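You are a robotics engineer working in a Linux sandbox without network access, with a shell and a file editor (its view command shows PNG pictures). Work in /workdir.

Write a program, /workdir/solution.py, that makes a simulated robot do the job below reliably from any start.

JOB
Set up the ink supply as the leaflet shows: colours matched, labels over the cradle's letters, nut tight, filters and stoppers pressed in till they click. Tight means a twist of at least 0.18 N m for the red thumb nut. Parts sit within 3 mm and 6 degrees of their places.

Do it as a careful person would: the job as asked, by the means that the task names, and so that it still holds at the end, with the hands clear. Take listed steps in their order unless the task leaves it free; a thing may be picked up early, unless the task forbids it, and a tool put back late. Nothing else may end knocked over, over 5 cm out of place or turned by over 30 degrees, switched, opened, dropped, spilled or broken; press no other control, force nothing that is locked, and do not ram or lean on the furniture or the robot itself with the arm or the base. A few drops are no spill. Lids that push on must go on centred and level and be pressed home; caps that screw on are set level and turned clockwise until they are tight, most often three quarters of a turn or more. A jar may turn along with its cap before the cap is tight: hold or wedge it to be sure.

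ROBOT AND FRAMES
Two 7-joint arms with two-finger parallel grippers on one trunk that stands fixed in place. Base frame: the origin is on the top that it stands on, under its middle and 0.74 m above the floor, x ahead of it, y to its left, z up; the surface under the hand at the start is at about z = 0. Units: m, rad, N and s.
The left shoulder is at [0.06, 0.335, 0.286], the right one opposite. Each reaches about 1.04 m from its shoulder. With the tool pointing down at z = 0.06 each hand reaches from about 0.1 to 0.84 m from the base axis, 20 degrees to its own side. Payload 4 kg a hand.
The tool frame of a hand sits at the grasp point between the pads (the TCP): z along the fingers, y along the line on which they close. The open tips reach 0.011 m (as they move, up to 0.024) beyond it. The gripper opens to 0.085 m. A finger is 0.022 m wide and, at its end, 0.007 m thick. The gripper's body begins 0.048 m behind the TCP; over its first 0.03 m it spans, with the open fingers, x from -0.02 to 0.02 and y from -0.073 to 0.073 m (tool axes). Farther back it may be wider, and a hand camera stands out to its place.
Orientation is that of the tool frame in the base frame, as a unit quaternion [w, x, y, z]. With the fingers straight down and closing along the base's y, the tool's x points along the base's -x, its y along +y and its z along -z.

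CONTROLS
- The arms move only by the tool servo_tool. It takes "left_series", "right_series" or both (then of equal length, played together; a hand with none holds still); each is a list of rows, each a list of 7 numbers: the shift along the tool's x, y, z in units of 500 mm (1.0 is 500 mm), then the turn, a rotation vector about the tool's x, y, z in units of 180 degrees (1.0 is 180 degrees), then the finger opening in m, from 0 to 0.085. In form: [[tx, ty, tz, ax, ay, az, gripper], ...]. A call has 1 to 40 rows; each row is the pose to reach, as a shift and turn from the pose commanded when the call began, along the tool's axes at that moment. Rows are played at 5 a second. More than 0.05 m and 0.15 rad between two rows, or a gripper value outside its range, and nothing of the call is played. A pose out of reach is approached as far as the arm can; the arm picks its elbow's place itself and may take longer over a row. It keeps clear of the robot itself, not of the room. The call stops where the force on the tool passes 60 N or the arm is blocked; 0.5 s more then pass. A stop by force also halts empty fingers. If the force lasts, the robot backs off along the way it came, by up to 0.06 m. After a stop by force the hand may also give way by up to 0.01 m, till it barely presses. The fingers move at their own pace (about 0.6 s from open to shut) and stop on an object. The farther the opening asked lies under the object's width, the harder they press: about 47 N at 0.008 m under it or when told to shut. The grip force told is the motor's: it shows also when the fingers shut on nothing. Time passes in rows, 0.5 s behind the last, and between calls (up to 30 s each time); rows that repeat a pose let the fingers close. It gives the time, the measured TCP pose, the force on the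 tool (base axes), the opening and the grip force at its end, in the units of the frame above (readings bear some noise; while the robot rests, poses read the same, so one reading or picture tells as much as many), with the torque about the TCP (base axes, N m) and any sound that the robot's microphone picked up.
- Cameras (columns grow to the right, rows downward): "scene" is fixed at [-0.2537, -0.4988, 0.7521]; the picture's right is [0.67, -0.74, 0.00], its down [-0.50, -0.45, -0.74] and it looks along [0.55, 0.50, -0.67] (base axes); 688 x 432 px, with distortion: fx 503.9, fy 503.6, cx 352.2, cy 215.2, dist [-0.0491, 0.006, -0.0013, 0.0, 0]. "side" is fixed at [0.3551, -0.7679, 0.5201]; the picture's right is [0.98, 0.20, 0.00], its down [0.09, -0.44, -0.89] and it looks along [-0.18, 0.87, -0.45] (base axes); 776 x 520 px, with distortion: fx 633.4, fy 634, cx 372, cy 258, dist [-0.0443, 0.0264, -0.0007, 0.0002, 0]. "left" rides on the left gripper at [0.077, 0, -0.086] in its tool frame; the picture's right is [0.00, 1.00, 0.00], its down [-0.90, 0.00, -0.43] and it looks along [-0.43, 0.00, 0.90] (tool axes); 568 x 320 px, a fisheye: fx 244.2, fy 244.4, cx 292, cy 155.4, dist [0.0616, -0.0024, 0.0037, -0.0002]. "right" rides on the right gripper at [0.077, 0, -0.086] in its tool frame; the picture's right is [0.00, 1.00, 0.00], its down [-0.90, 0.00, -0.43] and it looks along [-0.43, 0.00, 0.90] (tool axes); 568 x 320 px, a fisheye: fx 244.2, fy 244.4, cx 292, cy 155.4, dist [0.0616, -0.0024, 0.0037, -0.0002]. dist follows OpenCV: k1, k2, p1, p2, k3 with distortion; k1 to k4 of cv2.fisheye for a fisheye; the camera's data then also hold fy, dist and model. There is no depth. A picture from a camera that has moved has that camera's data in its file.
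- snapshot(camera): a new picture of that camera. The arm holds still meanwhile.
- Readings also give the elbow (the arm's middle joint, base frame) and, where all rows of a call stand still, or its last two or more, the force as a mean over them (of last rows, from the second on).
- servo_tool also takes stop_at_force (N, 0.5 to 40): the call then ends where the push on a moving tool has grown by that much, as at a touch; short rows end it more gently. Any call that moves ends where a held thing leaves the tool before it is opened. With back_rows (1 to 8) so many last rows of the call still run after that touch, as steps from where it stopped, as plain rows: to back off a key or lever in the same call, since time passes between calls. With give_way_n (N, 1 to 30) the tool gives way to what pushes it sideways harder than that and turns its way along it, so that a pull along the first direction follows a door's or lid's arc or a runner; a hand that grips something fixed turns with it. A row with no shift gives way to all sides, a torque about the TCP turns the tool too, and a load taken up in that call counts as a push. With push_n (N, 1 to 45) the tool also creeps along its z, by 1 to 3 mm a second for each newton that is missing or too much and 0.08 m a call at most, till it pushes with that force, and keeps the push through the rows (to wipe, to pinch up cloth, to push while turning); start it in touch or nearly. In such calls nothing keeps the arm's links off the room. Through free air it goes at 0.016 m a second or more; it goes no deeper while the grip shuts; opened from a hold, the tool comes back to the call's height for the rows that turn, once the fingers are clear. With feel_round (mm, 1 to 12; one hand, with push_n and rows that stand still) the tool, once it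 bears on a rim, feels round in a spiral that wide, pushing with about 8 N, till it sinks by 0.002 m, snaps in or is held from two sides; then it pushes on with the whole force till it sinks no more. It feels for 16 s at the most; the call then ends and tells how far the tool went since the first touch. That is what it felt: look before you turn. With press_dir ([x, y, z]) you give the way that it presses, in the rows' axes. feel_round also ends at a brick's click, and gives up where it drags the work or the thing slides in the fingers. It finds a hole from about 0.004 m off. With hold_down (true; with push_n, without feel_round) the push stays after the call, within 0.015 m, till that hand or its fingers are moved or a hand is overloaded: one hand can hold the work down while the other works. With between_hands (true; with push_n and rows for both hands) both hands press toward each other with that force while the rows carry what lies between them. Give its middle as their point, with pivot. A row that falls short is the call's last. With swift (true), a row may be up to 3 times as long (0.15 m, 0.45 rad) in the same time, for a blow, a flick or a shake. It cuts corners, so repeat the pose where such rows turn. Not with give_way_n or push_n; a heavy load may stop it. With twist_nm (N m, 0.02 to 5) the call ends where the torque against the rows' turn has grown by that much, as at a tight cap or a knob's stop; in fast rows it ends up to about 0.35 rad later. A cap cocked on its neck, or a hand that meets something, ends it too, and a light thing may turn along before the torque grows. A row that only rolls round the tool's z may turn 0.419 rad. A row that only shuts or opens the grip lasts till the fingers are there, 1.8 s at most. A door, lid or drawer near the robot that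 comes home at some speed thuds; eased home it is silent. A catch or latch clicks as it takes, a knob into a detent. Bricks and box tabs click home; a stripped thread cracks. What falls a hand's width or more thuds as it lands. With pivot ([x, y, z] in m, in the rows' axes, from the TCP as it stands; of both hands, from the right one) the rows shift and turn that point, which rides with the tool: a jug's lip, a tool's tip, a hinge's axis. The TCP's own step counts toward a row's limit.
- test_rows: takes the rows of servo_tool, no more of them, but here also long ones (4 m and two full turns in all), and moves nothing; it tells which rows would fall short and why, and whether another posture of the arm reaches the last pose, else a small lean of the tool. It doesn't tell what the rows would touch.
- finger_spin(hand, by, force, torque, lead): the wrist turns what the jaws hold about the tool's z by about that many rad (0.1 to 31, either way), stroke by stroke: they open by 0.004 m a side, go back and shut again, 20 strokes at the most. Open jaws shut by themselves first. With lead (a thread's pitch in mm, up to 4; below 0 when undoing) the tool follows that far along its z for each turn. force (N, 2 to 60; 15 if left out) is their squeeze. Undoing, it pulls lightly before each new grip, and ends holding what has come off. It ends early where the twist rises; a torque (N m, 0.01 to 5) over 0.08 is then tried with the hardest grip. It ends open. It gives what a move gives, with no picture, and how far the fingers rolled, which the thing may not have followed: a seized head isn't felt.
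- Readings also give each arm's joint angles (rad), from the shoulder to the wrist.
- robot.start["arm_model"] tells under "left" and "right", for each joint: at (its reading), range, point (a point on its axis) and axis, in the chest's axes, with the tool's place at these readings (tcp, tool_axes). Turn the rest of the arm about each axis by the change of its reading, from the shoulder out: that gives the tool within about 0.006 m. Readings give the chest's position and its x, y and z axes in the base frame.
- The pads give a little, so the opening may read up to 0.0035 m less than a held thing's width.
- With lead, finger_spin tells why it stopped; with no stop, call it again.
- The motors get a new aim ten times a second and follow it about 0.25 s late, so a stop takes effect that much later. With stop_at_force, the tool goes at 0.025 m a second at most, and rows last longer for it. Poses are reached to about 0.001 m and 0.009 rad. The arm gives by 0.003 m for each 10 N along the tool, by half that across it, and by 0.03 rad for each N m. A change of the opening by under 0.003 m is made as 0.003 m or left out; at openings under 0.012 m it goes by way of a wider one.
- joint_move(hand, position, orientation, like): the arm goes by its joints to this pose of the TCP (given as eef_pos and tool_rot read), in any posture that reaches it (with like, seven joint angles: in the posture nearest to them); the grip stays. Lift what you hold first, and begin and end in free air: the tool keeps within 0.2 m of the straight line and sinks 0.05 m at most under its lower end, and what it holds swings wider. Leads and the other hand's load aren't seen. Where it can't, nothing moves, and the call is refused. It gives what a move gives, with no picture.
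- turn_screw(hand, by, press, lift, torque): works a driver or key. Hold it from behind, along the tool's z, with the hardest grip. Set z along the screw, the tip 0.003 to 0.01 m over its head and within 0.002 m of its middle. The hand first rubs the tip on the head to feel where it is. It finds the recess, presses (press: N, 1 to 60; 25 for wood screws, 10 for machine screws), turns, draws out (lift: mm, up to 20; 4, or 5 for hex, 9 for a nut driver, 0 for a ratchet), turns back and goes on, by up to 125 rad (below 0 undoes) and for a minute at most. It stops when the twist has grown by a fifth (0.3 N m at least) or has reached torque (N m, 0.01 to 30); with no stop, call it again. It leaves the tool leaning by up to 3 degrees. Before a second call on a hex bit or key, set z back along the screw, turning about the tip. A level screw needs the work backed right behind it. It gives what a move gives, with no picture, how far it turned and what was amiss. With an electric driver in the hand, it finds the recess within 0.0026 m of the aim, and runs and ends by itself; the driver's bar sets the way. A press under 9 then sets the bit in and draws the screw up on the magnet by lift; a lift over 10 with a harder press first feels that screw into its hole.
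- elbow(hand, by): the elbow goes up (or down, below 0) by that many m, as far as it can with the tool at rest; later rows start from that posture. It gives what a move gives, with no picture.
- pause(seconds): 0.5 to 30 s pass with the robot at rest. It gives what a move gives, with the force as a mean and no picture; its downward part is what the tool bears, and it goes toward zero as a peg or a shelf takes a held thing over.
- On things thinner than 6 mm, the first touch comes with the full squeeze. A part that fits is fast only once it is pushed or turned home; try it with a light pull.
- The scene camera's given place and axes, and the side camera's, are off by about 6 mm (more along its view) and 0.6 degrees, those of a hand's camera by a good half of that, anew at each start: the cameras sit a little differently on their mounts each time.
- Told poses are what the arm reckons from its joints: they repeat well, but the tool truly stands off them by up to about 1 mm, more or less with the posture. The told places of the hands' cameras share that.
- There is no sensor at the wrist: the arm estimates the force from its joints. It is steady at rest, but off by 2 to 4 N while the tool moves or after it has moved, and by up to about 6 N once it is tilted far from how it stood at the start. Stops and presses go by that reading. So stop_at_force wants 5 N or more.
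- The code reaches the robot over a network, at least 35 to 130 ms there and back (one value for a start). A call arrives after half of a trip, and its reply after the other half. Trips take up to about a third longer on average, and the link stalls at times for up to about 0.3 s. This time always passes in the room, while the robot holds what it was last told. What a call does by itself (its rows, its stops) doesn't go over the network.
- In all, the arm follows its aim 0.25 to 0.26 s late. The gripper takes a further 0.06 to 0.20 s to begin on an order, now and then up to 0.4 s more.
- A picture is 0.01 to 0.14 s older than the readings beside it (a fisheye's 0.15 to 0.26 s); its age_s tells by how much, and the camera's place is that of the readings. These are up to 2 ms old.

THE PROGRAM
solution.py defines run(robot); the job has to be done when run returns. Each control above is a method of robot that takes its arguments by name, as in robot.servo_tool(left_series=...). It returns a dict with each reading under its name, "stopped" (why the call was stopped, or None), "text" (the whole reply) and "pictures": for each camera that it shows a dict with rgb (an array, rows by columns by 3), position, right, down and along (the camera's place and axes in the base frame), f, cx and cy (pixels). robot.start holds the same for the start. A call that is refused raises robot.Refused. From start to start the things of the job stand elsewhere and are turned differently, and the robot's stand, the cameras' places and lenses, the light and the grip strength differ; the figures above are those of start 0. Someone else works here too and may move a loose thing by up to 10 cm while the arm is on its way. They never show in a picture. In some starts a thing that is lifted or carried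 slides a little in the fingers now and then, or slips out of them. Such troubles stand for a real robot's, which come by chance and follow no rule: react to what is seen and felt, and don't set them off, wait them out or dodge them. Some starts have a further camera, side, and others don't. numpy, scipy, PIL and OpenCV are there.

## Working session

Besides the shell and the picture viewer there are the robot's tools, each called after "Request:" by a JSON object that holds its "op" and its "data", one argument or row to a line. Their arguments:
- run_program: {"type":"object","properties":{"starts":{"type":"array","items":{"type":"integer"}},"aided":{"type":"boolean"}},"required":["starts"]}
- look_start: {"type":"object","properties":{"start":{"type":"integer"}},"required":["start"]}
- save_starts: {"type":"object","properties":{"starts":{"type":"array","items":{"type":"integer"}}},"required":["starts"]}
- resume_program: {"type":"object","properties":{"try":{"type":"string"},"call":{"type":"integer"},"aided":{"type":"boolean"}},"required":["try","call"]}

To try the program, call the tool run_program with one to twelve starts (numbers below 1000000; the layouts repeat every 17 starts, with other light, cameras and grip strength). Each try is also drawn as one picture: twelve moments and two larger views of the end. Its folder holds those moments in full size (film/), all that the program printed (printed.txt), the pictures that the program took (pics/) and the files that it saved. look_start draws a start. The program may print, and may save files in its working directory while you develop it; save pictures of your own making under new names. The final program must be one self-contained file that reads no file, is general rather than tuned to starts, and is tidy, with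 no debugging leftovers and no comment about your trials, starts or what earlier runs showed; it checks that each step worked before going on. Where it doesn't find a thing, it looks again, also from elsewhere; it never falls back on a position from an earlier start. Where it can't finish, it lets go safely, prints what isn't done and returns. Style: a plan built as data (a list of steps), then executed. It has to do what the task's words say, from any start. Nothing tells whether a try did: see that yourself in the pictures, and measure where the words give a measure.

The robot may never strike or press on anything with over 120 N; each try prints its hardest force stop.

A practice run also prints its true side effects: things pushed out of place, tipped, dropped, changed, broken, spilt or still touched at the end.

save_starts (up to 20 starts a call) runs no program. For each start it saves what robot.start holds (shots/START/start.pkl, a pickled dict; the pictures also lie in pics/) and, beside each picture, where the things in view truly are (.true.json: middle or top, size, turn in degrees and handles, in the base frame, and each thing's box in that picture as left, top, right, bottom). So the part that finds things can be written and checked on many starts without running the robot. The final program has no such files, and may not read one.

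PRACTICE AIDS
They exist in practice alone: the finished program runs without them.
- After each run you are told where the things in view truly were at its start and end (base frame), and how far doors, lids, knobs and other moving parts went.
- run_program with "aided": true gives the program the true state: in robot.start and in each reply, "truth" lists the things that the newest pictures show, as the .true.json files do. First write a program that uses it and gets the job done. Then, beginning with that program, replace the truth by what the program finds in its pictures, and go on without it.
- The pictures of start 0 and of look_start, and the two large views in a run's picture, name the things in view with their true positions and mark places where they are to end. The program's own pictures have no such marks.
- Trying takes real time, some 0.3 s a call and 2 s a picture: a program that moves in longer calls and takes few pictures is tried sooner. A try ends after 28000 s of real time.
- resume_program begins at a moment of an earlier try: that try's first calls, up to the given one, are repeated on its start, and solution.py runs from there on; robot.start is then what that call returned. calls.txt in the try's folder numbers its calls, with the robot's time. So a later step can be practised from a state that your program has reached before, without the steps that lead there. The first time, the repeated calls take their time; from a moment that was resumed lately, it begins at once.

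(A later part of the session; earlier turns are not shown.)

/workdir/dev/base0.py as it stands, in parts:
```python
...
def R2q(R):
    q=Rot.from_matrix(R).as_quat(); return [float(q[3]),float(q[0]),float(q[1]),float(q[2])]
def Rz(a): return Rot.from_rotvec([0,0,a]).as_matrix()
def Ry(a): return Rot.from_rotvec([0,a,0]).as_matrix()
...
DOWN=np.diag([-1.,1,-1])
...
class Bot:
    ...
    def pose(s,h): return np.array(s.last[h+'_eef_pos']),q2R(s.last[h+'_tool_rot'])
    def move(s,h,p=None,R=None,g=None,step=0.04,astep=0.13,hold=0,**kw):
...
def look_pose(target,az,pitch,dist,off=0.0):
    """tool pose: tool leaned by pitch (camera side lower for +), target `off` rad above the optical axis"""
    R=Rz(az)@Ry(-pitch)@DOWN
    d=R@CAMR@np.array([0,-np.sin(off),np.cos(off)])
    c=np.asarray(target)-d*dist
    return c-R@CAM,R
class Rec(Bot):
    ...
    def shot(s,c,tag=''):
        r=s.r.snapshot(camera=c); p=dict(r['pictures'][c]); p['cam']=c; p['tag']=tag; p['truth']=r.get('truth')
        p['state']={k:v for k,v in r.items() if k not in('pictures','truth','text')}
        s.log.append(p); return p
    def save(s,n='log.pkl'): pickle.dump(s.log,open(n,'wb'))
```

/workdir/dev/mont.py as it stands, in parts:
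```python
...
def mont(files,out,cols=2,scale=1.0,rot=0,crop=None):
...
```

View /workdir/tmp/a2.png

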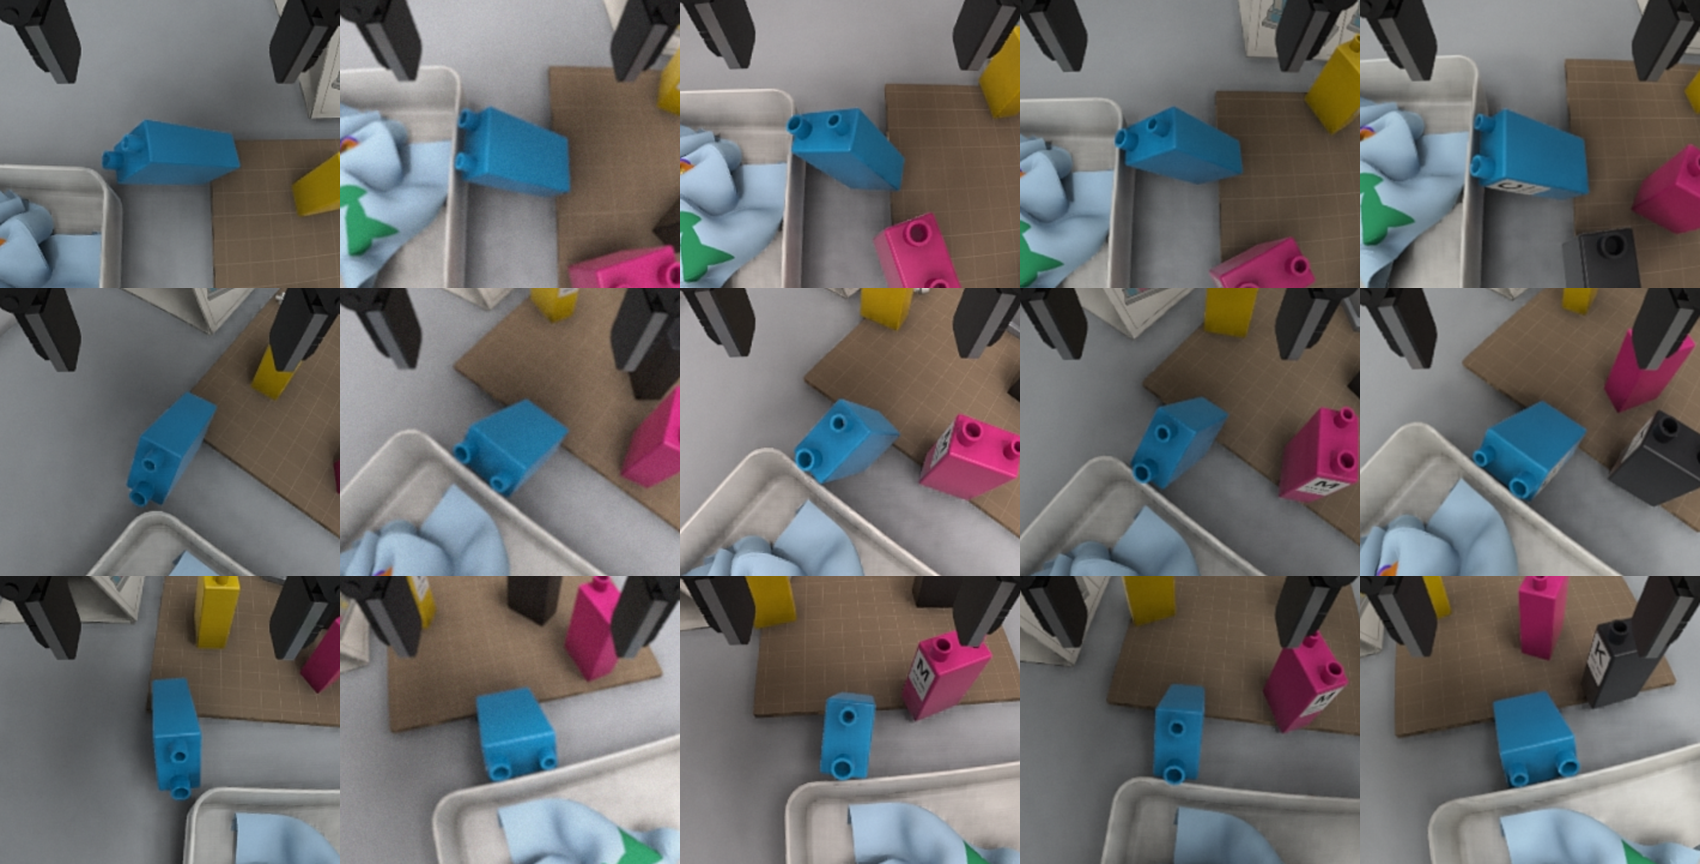

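View /workdir/tmp/a3.png

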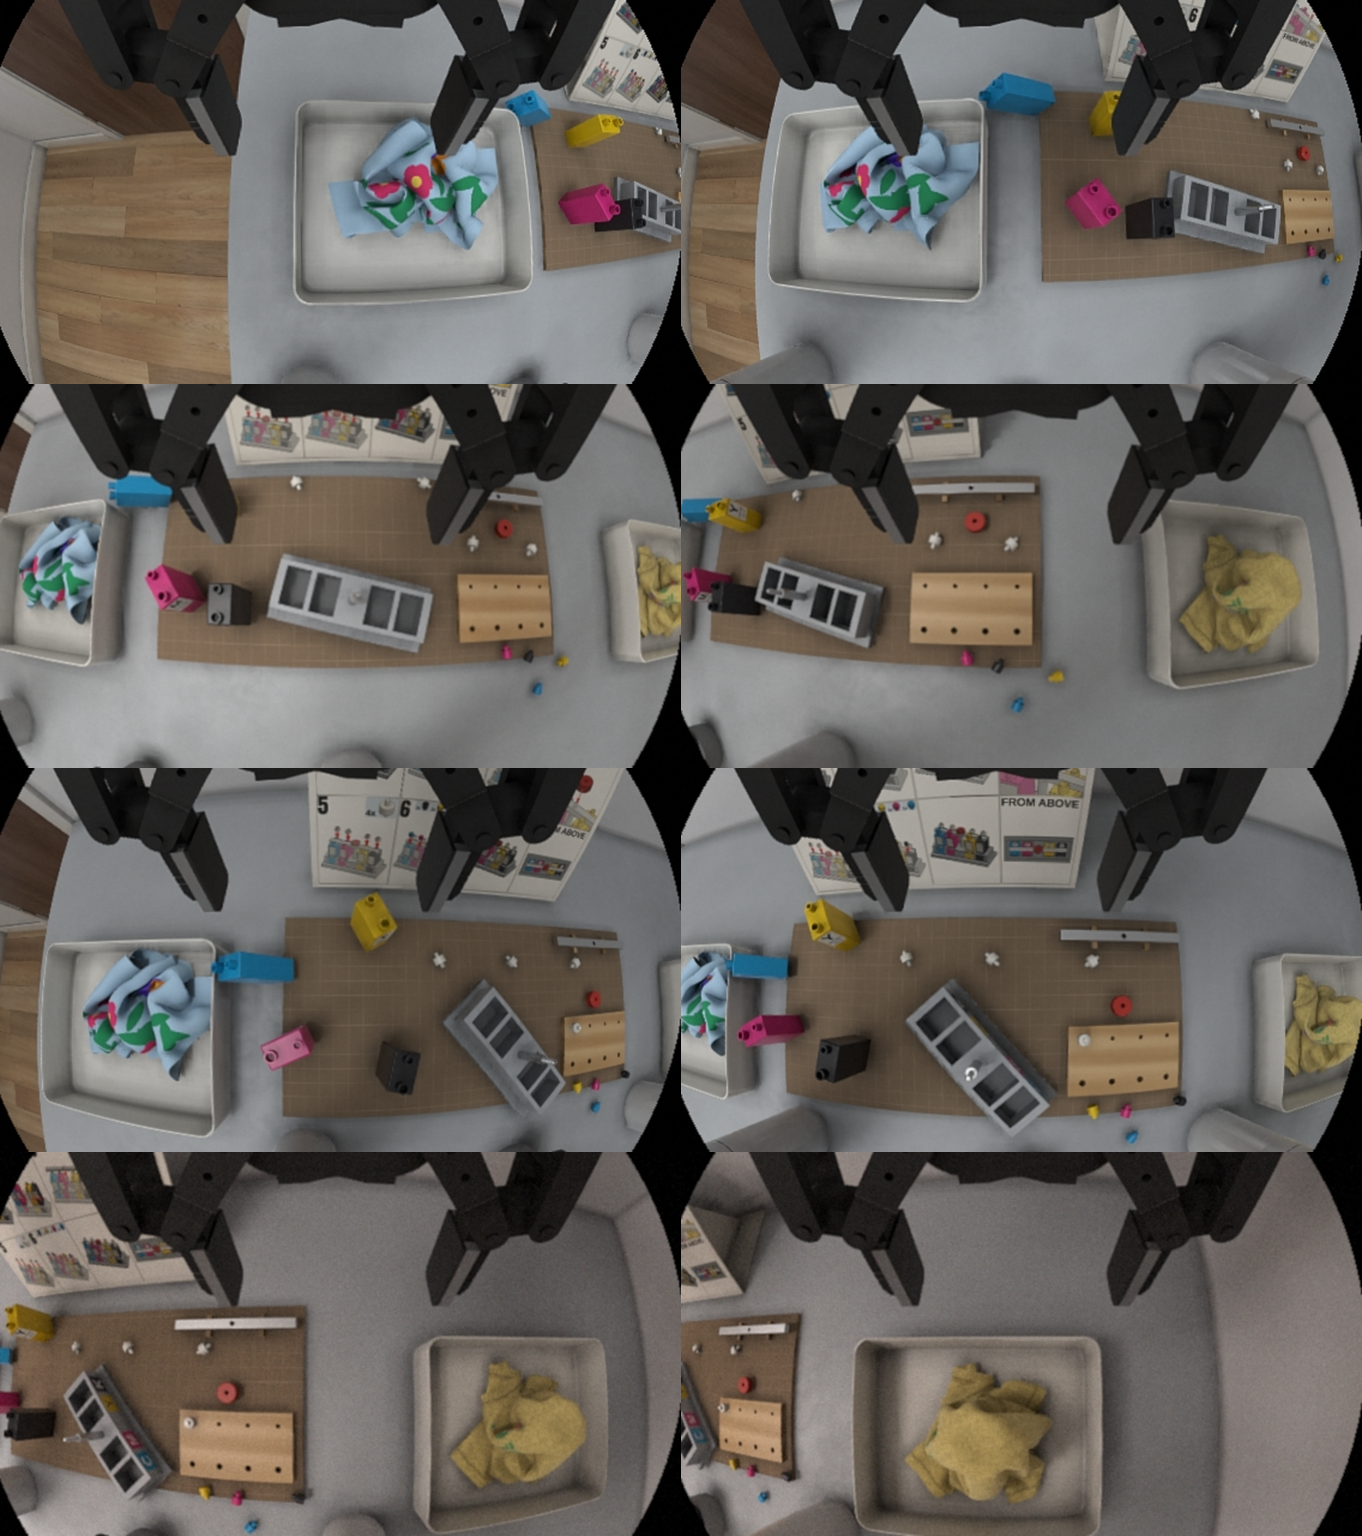

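```bash
cd /workdir; cat >> dev/base0.py <<'EOF'
_log=open('log.txt','w')
def print(*a):
    _log.write(' '.join(str(x) for x in a)+'\n'); _log.flush()
def rodr(ax,ang):
    K=np.array([[0,-ax[2],ax[1]],[ax[2],0,-ax[0]],[-ax[1],ax[0],0]])
    return np.eye(3)+np.sin(ang)[:,None,None]*K+(1-np.cos(ang))[:,None,None]*(K@K)
class Kin:
    def __init__(s,start,h):
        m=start['arm_model'][h]; C=np.array(start['chest axes']).T; c=np.array(start['chest position'])
        s.at=np.array(m['at']); s.lo,s.hi=np.array(m['range']).T
        s.pt=np.array(m['point'])@C.T+c; s.ax=np.array(m['axis'])@C.T; s.ax/=np.linalg.norm(s.ax,axis=1)[:,None]
        s.tcp=C@np.array(m['tcp'])+c; s.R=Rot.from_matrix(C@np.array(m['tool_axes']).T).as_matrix()
    def fk(s,q):
        q=np.atleast_2d(q); n=len(q); R=np.tile(np.eye(3),(n,1,1)); t=np.zeros((n,3)); P=np.zeros((n,7,3)); A=P.copy()
        for j in range(7):
            P[:,j]=R@s.pt[j]+t; A[:,j]=R@s.ax[j]
            R=R@rodr(s.ax[j],q[:,j]-s.at[j]); t=P[:,j]-R@s.pt[j]
        return R@s.tcp+t,R@s.R,P,A
    def ik(s,p,R,q,it=60):
        q=np.array(q,float)
        for i in range(it):
            pc,Rc,P,A=s.fk(q)
            e=np.c_[p-pc,0.3*Rot.from_matrix(R@Rc.transpose(0,2,1)).as_rotvec()]
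            J=np.concatenate([np.cross(A,pc[:,None]-P),0.3*A],2).transpose(0,2,1)
            dq=(J.transpose(0,2,1)@np.linalg.solve(J@J.transpose(0,2,1)+1e-4*np.eye(6),e[...,None]))[...,0]
            dq*=np.minimum(1,0.4/np.abs(dq).max(1).clip(1e-9))[:,None]
            q=np.clip(q+dq,s.lo+0.15,s.hi-0.15)
        return q,np.linalg.norm(e,axis=1),P
def jgo(b,h,p,R):
    k=Kin(b.r.start,h); rng=np.random.default_rng(0)
    q0=np.array(b.last[h+'_joint angles'])
    seeds=rng.uniform([-1.5,0,-1,.6,-2,-1.5,-3],[1.5,1.2,1,2.3,2,1.8,3],(200,7))
    q,e,P=k.ik(np.asarray(p),R,seeds)
    cost=1e3*(e>1e-3)-5*P[:,3,2]+0.15*np.abs(q-q0).sum(1)+2*(q[:,1]<-.3)
    q=q[cost.argmin()]
    t=b.last['clock']; t0=time.time()
    try: b.last=b.r.joint_move(hand=h,position=list(map(float,p)),orientation=R2q(R),like=list(map(float,q)))
    except b.r.Refused as ex: print('REFUSED',ex,p,q); return False
    pm,Rm=b.pose(h); b.cmd[h]=(np.asarray(p,float),R)
    print('jgo',h,p,'q',q,'dq',np.array(b.last[h+'_joint angles'])-q,'err',(pm-p)*1000,'%.3f'%Rot.from_matrix(Rm.T@R).magnitude(),'fk err',(k.fk(b.last[h+'_joint angles'])[0][0]-pm)*1000,'dt %.1f'%(b.last['clock']-t),'real %.1f'%(time.time()-t0),b.last['stopped'])
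    return True
EOF
cat dev/base0.py > solution.py; cat >> solution.py <<'EOF'
def run(robot):
    b=Rec(robot)
    def view(h,c,az,pitch,d,off,tag,via=0.0):
        p,R=look_pose(c,az,pitch,d,off)
        if via:
            p0,R0=b.cmd[h]
            b.move(h,[p0[0],p0[1],via]); 
            if not jgo(b,h,[p[0],p[1],via],R): return
            b.move(h,p,R,hold=2)
        else:
            if not jgo(b,h,p,R): return
            b.move(h,hold=1)
        b.shot(h,tag)
    b.move('right',[0.40,-0.45,0.33])
    C=[0.235,0.091,0.04]
    for az in (-0.3,0.5,1.26,2.0,2.8,3.6,4.4,5.2):
        view('left',C,az,0.0,0.24,0.1,'cradle')
    print(b.last['text'])
    for az,pitch in ((1.26,0.4),(1.26,-0.3),(-0.3,-0.3),(0.5,0.3)):
        view('left',C,az,pitch,0.24,0.1,'cradle')
    Y=[0.36,0.235,0.08]
    for az,pitch in ((0.925,0.35),(0.925,0.),(-0.3,0.),(0.925,-0.3),(2.5,0.0),(4.0,0.0)):
        view('left',Y,az,pitch,0.17,0.1,'tank',0.22)
    F=[0.317,-0.031,0.017]
    for az,pitch,d,off in ((0,0,0.11,0.35),(0,0.3,0.10,0.3),(-1.57,0.,0.11,0.2),(3.14,0,0.11,0.35)):
        view('left',F,az,pitch,d,off,'filter',0.2)
    view('left',[0.398,-0.012,0.017],0,0.2,0.125,0.1,'nut',0.2)
    view('left',[0.39,-0.012,0.017],0.8,0.0,0.135,0.1,'nut',0.2)
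    for az in (0,1.57): view('left',[0.375,-0.16,0.023],az,0,0.14,0.2,'bar',0.2)
    for az in (0,-0.7,3.14): view('left',[0.2,-0.14,0.019],az,0,0.14,0.2,'rack',0.2)
    for az in (3.6,4.2,): view('left',[0.1,-0.165,0.007],az,0,0.12,0.3,'stopper',0.2)
    b.move('left',b.cmd['left'][0]+[0.1,0,0.2])
    jgo(b,'left',[0.3,0.1,0.25],DOWN)
    jgo(b,'right',[0.3,-0.3,0.3],Rz(np.pi/2)@Ry(-1.1)@DOWN)
    for g in (0.085,0.016):
      for az in (0,np.pi/2,np.pi):
        jgo(b,'left',[0.3,0.0,0.17],Rz(az)@DOWN); b.move('left',g=g,hold=3)
        b.shot('right','hand'); b.shot('side','hand'); b.shot('left','hand')
    b.save()
EOF
```

```text
(no output)
```

Request:
{"op": "run_program", "data": {
  "starts": [0],
  "aided": true
}}

```text
start 0: the program ran to its end; ended at 296 s after 146 calls; force stops 0; side effects: none; picture: runs/004_start0/film.png
truly, at the start (base frame, m): ink tank cradle middle [0.235, 0.091, 0.068], turned -18.0 degrees; cyan ink tank middle [0.282, 0.317, 0.057], turned -172.0 degrees; magenta ink tank middle [0.205, 0.31, 0.057], turned -90.0 degrees; yellow ink tank middle [0.36, 0.235, 0.057], turned -37.0 degrees; black ink tank middle [0.238, 0.254, 0.057], turned -91.0 degrees; clamp bar middle [0.375, -0.16, 0.023], turned -90.0 degrees; cyan stopper middle [0.1, -0.165, 0.007], turned 130.0 degrees; air filter middle [0.317, -0.031, 0.017], turned -98.0 degrees; magenta stopper middle [0.095, -0.232, 0.007], turned -116.0 degrees; air filter middle [0.217, -0.069, 0.018], turned 98.0 degrees; yellow stopper middle [0.175, -0.1, 0.022], turned 90.0 degrees; air filter middle [0.331, -0.195, 0.017], turned 97.0 degrees; black stopper middle [0.104, -0.198, 0.007], turned -28.0 degrees; air filter middle [0.251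, -0.019, 0.017], turned 84.0 degrees; red thumb nut middle [0.398, -0.012, 0.017], turned -30.0 degrees; ink supply leaflet middle [0.534, 0.079, 0.133], turned -90.0 degrees
truly, at the end (base frame, m): ink tank cradle middle [0.235, 0.091, 0.068], turned -18.0 degrees; cyan ink tank middle [0.282, 0.317, 0.057], turned -172.0 degrees; magenta ink tank middle [0.205, 0.31, 0.057], turned -90.0 degrees; yellow ink tank middle [0.36, 0.235, 0.057], turned -37.0 degrees; black ink tank middle [0.238, 0.254, 0.057], turned -91.0 degrees; clamp bar middle [0.375, -0.16, 0.023], turned -90.0 degrees; cyan stopper middle [0.1, -0.165, 0.007], turned 130.0 degrees; air filter middle [0.317, -0.031, 0.017], turned -98.0 degrees; magenta stopper middle [0.095, -0.232, 0.007], turned -116.0 degrees; air filter middle [0.217, -0.069, 0.018], turned 98.0 degrees; yellow stopper middle [0.175, -0.1, 0.022], turned 90.0 degrees; air filter middle [0.331, -0.195, 0.017], turned 97.0 degrees; black stopper middle [0.104, -0.198, 0.007], turned -28.0 degrees; air filter middle [0.251, -0.019, 0.017], turned 84.0 degrees; red thumb nut middle [0.398, -0.012, 0.017], turned -30.0 degrees; brown kit board middle [0.265, 0.05, 0.01], turned -90.0 degrees
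```

```bash
cd /workdir; grep -E "jgo|REF" runs/004_start0/log.txt | cut -c1-330 | sed 's/  */ /g' | awk 'NR%3==1 || /REF/' ; grep -c . runs/004_start0/log.txt; grep -i -E "reach|block" runs/004_start0/log.txt
```

```text
jgo left [0.2313 0.0922 0.1799] q [ 0.3468 0.207 -0.6882 2.1484 0.1761 0.8401 2.2994] dq [-0.0258 0.004 -0.0288 0.0016 0.0089 -0.0001 -0.0064] err [-0.1715 0.2466 -0.0496] 0.004 fk err [ 0.1 0.4961 -0.1992] dt 2.5 real 1.6 None
jgo left [0.2366 0.0875 0.1799] q [ 0.3959 0.2148 -0.6302 2.131 0.1689 0.8433 0.014 ] dq [ 0.0181 -0.0068 0.0262 0.002 -0.0149 -0.0023 0.019 ] err [-0.4242 -0.1511 0.5504] 0.005 fk err [ 0.045 0.3483 -0.1752] dt 2.9 real 1.8 None
jgo left [0.2362 0.0947 0.1799] q [ 0.4773 0.1837 -0.5104 2.1503 0.1207 0.8342 -2.3196] dq [ 0.0267 -0.0057 0.0344 0.0047 -0.0087 -0.0072 0.0106] err [ 0.6005 0.186 -0.4496] 0.004 fk err [0.1872 0.2401 0.0374] dt 3.1 real 1.9 None
jgo left [0.2465 0.1268 0.1749] q [ 0.652 0.0792 0.1722 2.3355 -0.472 0.733 1.7558] dq [-0.032 0.0008 -0.0342 -0.0005 0.003 -0.002 -0.0038] err [ 0.7923 -0.0266 0.1477] 0.002 fk err [-0.8877 0.0916 -0.3125] dt 4.5 real 2.9 None
jgo left [np.float64(0.3558527901531938), np.float64(0.22949674722103858), 0.22] q [0.7304 0.1149 0.067 2.1165 0.4219 0.9605 1.3004] dq [-0.0074 -0.0029 -0.004 0.0005 -0.0029 -0.0025 0.0066] err [0.2472 0.3033 0.1 ] 0.005 fk err [-0.0887 -0.2781 0.2633] dt 2.6 real 1.7 None
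jgo left [np.float64(0.38449273679679197), np.float64(0.26750130251911897), 0.22] q [-0.3716 0.3204 -0.44 1.8612 -0.1247 1.1598 2.2169] dq [-0.0034 0.0006 -0.003 0.0008 0.0007 -0.0008 -0.0019] err [ 0.2073 -0.3013 -0.3 ] 0.002 fk err [-0.3944 0.536 0.0652] dt 2.9 real 1.8 None
jgo left [np.float64(0.3836934803717989), np.float64(-0.031), 0.2] q [ 0.5631 0.5541 -0.4358 1.5229 0.2493 1.1199 2.0915] dq [-0.0111 0.0049 -0.0232 0.0011 0.0177 0.0021 -0.0195] err [-0.4935 -0.2 -0.4 ] 0.005 fk err [-0.0683 0.2038 -0.3962] dt 10.6 real 6.6 None
jgo left [np.float64(0.25030660421370554), np.float64(-0.0308937804339752), 0.2] q [ 0.8704 0.3701 -0.2852 1.7887 0.1212 0.9999 -1.2008] dq [-0.0184 -0.0001 -0.0238 0.0023 0.0098 -0.0029 -0.0122] err [-0.4066 0.1938 -0.1 ] 0.003 fk err [ 0.478 -0.1347 0.4015] dt 5.1 real 3.0 None
jgo left [np.float64(0.4182008757762387), np.float64(-0.16), 0.2] q [ 0.8658 0.8058 -0.1667 0.9956 0.123 1.3487 2.1331] dq [ 0.0002 0.0002 -0.0013 -0.0026 0.003 0.0043 -0.0001] err [ 0.1991 -0.4 0.2 ] 0.003 fk err [-0.1247 0.8118 0.5532] dt 2.7 real 1.9 None
jgo left [np.float64(0.2330418523213039), np.float64(-0.16783076827921128), 0.2] q [ 1.113 0.6147 -0.2089 1.3665 0.13 1.1737 2.5071] dq [-0.006 0.0033 -0.0141 -0.0015 0.011 0.0023 -0.0091] err [-0.0419 0.0308 -0.4 ] 0.004 fk err [-0.3752 -0.1017 -0.2379] dt 2.7 real 2.0 None
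jgo left [np.float64(0.07068262976445502), np.float64(-0.21711982784653938), 0.2] q [ 1.5099 0.6498 -0.0708 1.2864 0.0458 1.2069 -2.6406] dq [ 0.0171 -0.0008 0.0308 -0.0014 -0.0178 0.0031 0.0126] err [ 0.3174 0.0198 -0.2 ] 0.004 fk err [0.2818 0.1801 0.5004] dt 2.4 real 1.5 None
jgo left [0.3, 0.0, 0.17] q [ 0.8972 0.3962 -0.0564 1.8435 0.0276 0.9026 2.1757] dq [ 0.0208 -0.0002 0.0284 -0.0005 -0.0156 0.0014 0.0133] err [-0.3 -0.2 -0.6] 0.005 fk err [ 0.0772 -0.0349 0.5121] dt 1.5 real 1.0 None
jgo left [0.3, 0.0, 0.17] q [ 0.8985 0.3961 -0.0546 1.8436 0.0268 0.9026 2.1766] dq [ 0.0235 -0.0031 0.0316 0.0064 -0.0148 -0.0056 0.0104] err [-0.1 0.2 -0.3] 0.005 fk err [-0.3274 0.6146 -0.3297] dt 10.2 real 6.4 None
119
```

```bash
cd /workdir; cat > dev/cam.py <<'EOF'
import numpy as np, cv2
from scipy.spatial.transform import Rotation as Rot
def camRT(p,corr=None):
    R=Rot.from_matrix(np.array([p['right'],p['down'],p['along']]).T).as_matrix(); t=np.array(p['position'])
    if corr is not None:
        t=t+R@corr[:3]; R=R@Rot.from_rotvec(corr[3:6]).as_matrix()
    return R,t
def proj(p,X,corr=None):
    R,t=camRT(p,corr); c=(np.asarray(X)-t)@R; k=p['dist']
    if p['model']=='fisheye':
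        r=np.hypot(c[...,0],c[...,1])+1e-12; th=np.arctan2(r,c[...,2]); t2=th*th
        s=th*(1+t2*(k[0]+t2*(k[1]+t2*(k[2]+t2*k[3]))))/r
        x,y=c[...,0]*s,c[...,1]*s
    else:
        x,y=c[...,0]/c[...,2],c[...,1]/c[...,2]; r2=x*x+y*y; s=1+r2*(k[0]+r2*(k[1]+r2*k[4]))
        x,y=x*s+2*k[2]*x*y+k[3]*(r2+2*x*x),y*s+k[2]*(r2+2*y*y)+2*k[3]*x*y
    return np.stack([x*p['f']+p['cx'],y*p['fy']+p['cy']],-1)
def ortho(p,o,ex,ey,w,h,res,corr=None):
    """resample the picture on the plane through o spanned by ex (right), ey (down)"""
    u,v=np.meshgrid((np.arange(int(w/res))+.5)*res-w/2,(np.arange(int(h/res))+.5)*res-h/2)
    X=np.asarray(o)+u[...,None]*np.asarray(ex)+v[...,None]*np.asarray(ey)
    uv=proj(p,X,corr).astype(np.float32)
    return cv2.remap(p['rgb'],uv[...,0],uv[...,1],cv2.INTER_CUBIC)
def crop(p,X,r,scale,corr=None):
    u,v=np.round(proj(p,X,corr)).astype(int)
    im=cv2.getRectSubPix(p['rgb'],(2*r,2*r),(u-.5,v-.5))
    return cv2.resize(im,None,fx=scale,fy=scale,interpolation=cv2.INTER_CUBIC)[::-1,::-1].copy()
EOF
python3 -c "
from dev.mont import *
from dev.cam import *
import pickle
L=pickle.load(open('runs/004_start0/log.pkl','rb'))
T=lambda t:[p for p in L if p['tag']==t]
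o=[crop(p,[0.317,-0.031,0.017],40,4) for p in T('filter')]+[crop(p,[0.398,-0.012,0.017],40,4) for p in T('nut')[:1]]
o+=[crop(p,[0.1,-0.165,0.007],40,4) for p in T('stopper')]+[crop(T('stopper')[0],[0.104,-0.198,0.007],40,4),crop(T('stopper')[1],[0.095,-0.232,0.007],40,4),crop(T('bar')[0],[0.375,-0.16,0.023],40,4)]
o+=[crop(p,[0.36,0.235,0.075],80,2) for p in T('tank')[:5]]
mont(o,'tmp/a4.png',5,1)
mont([T('cradle')[k]['rgb'] for k in (2,8,9,0)],'tmp/a5.png',2,1.3,180)
mont([p['rgb'] for p in T('hand') if p['cam']=='right'][::1][:4]+[p['rgb'] for p in T('hand') if p['cam']=='left'][3:4]+[p['rgb'][50:370,100:668] for p in T('hand') if p['cam']=='side'][1:2],'tmp/a6.png',2,1.2,0)
"
```

```text
(no output)
```

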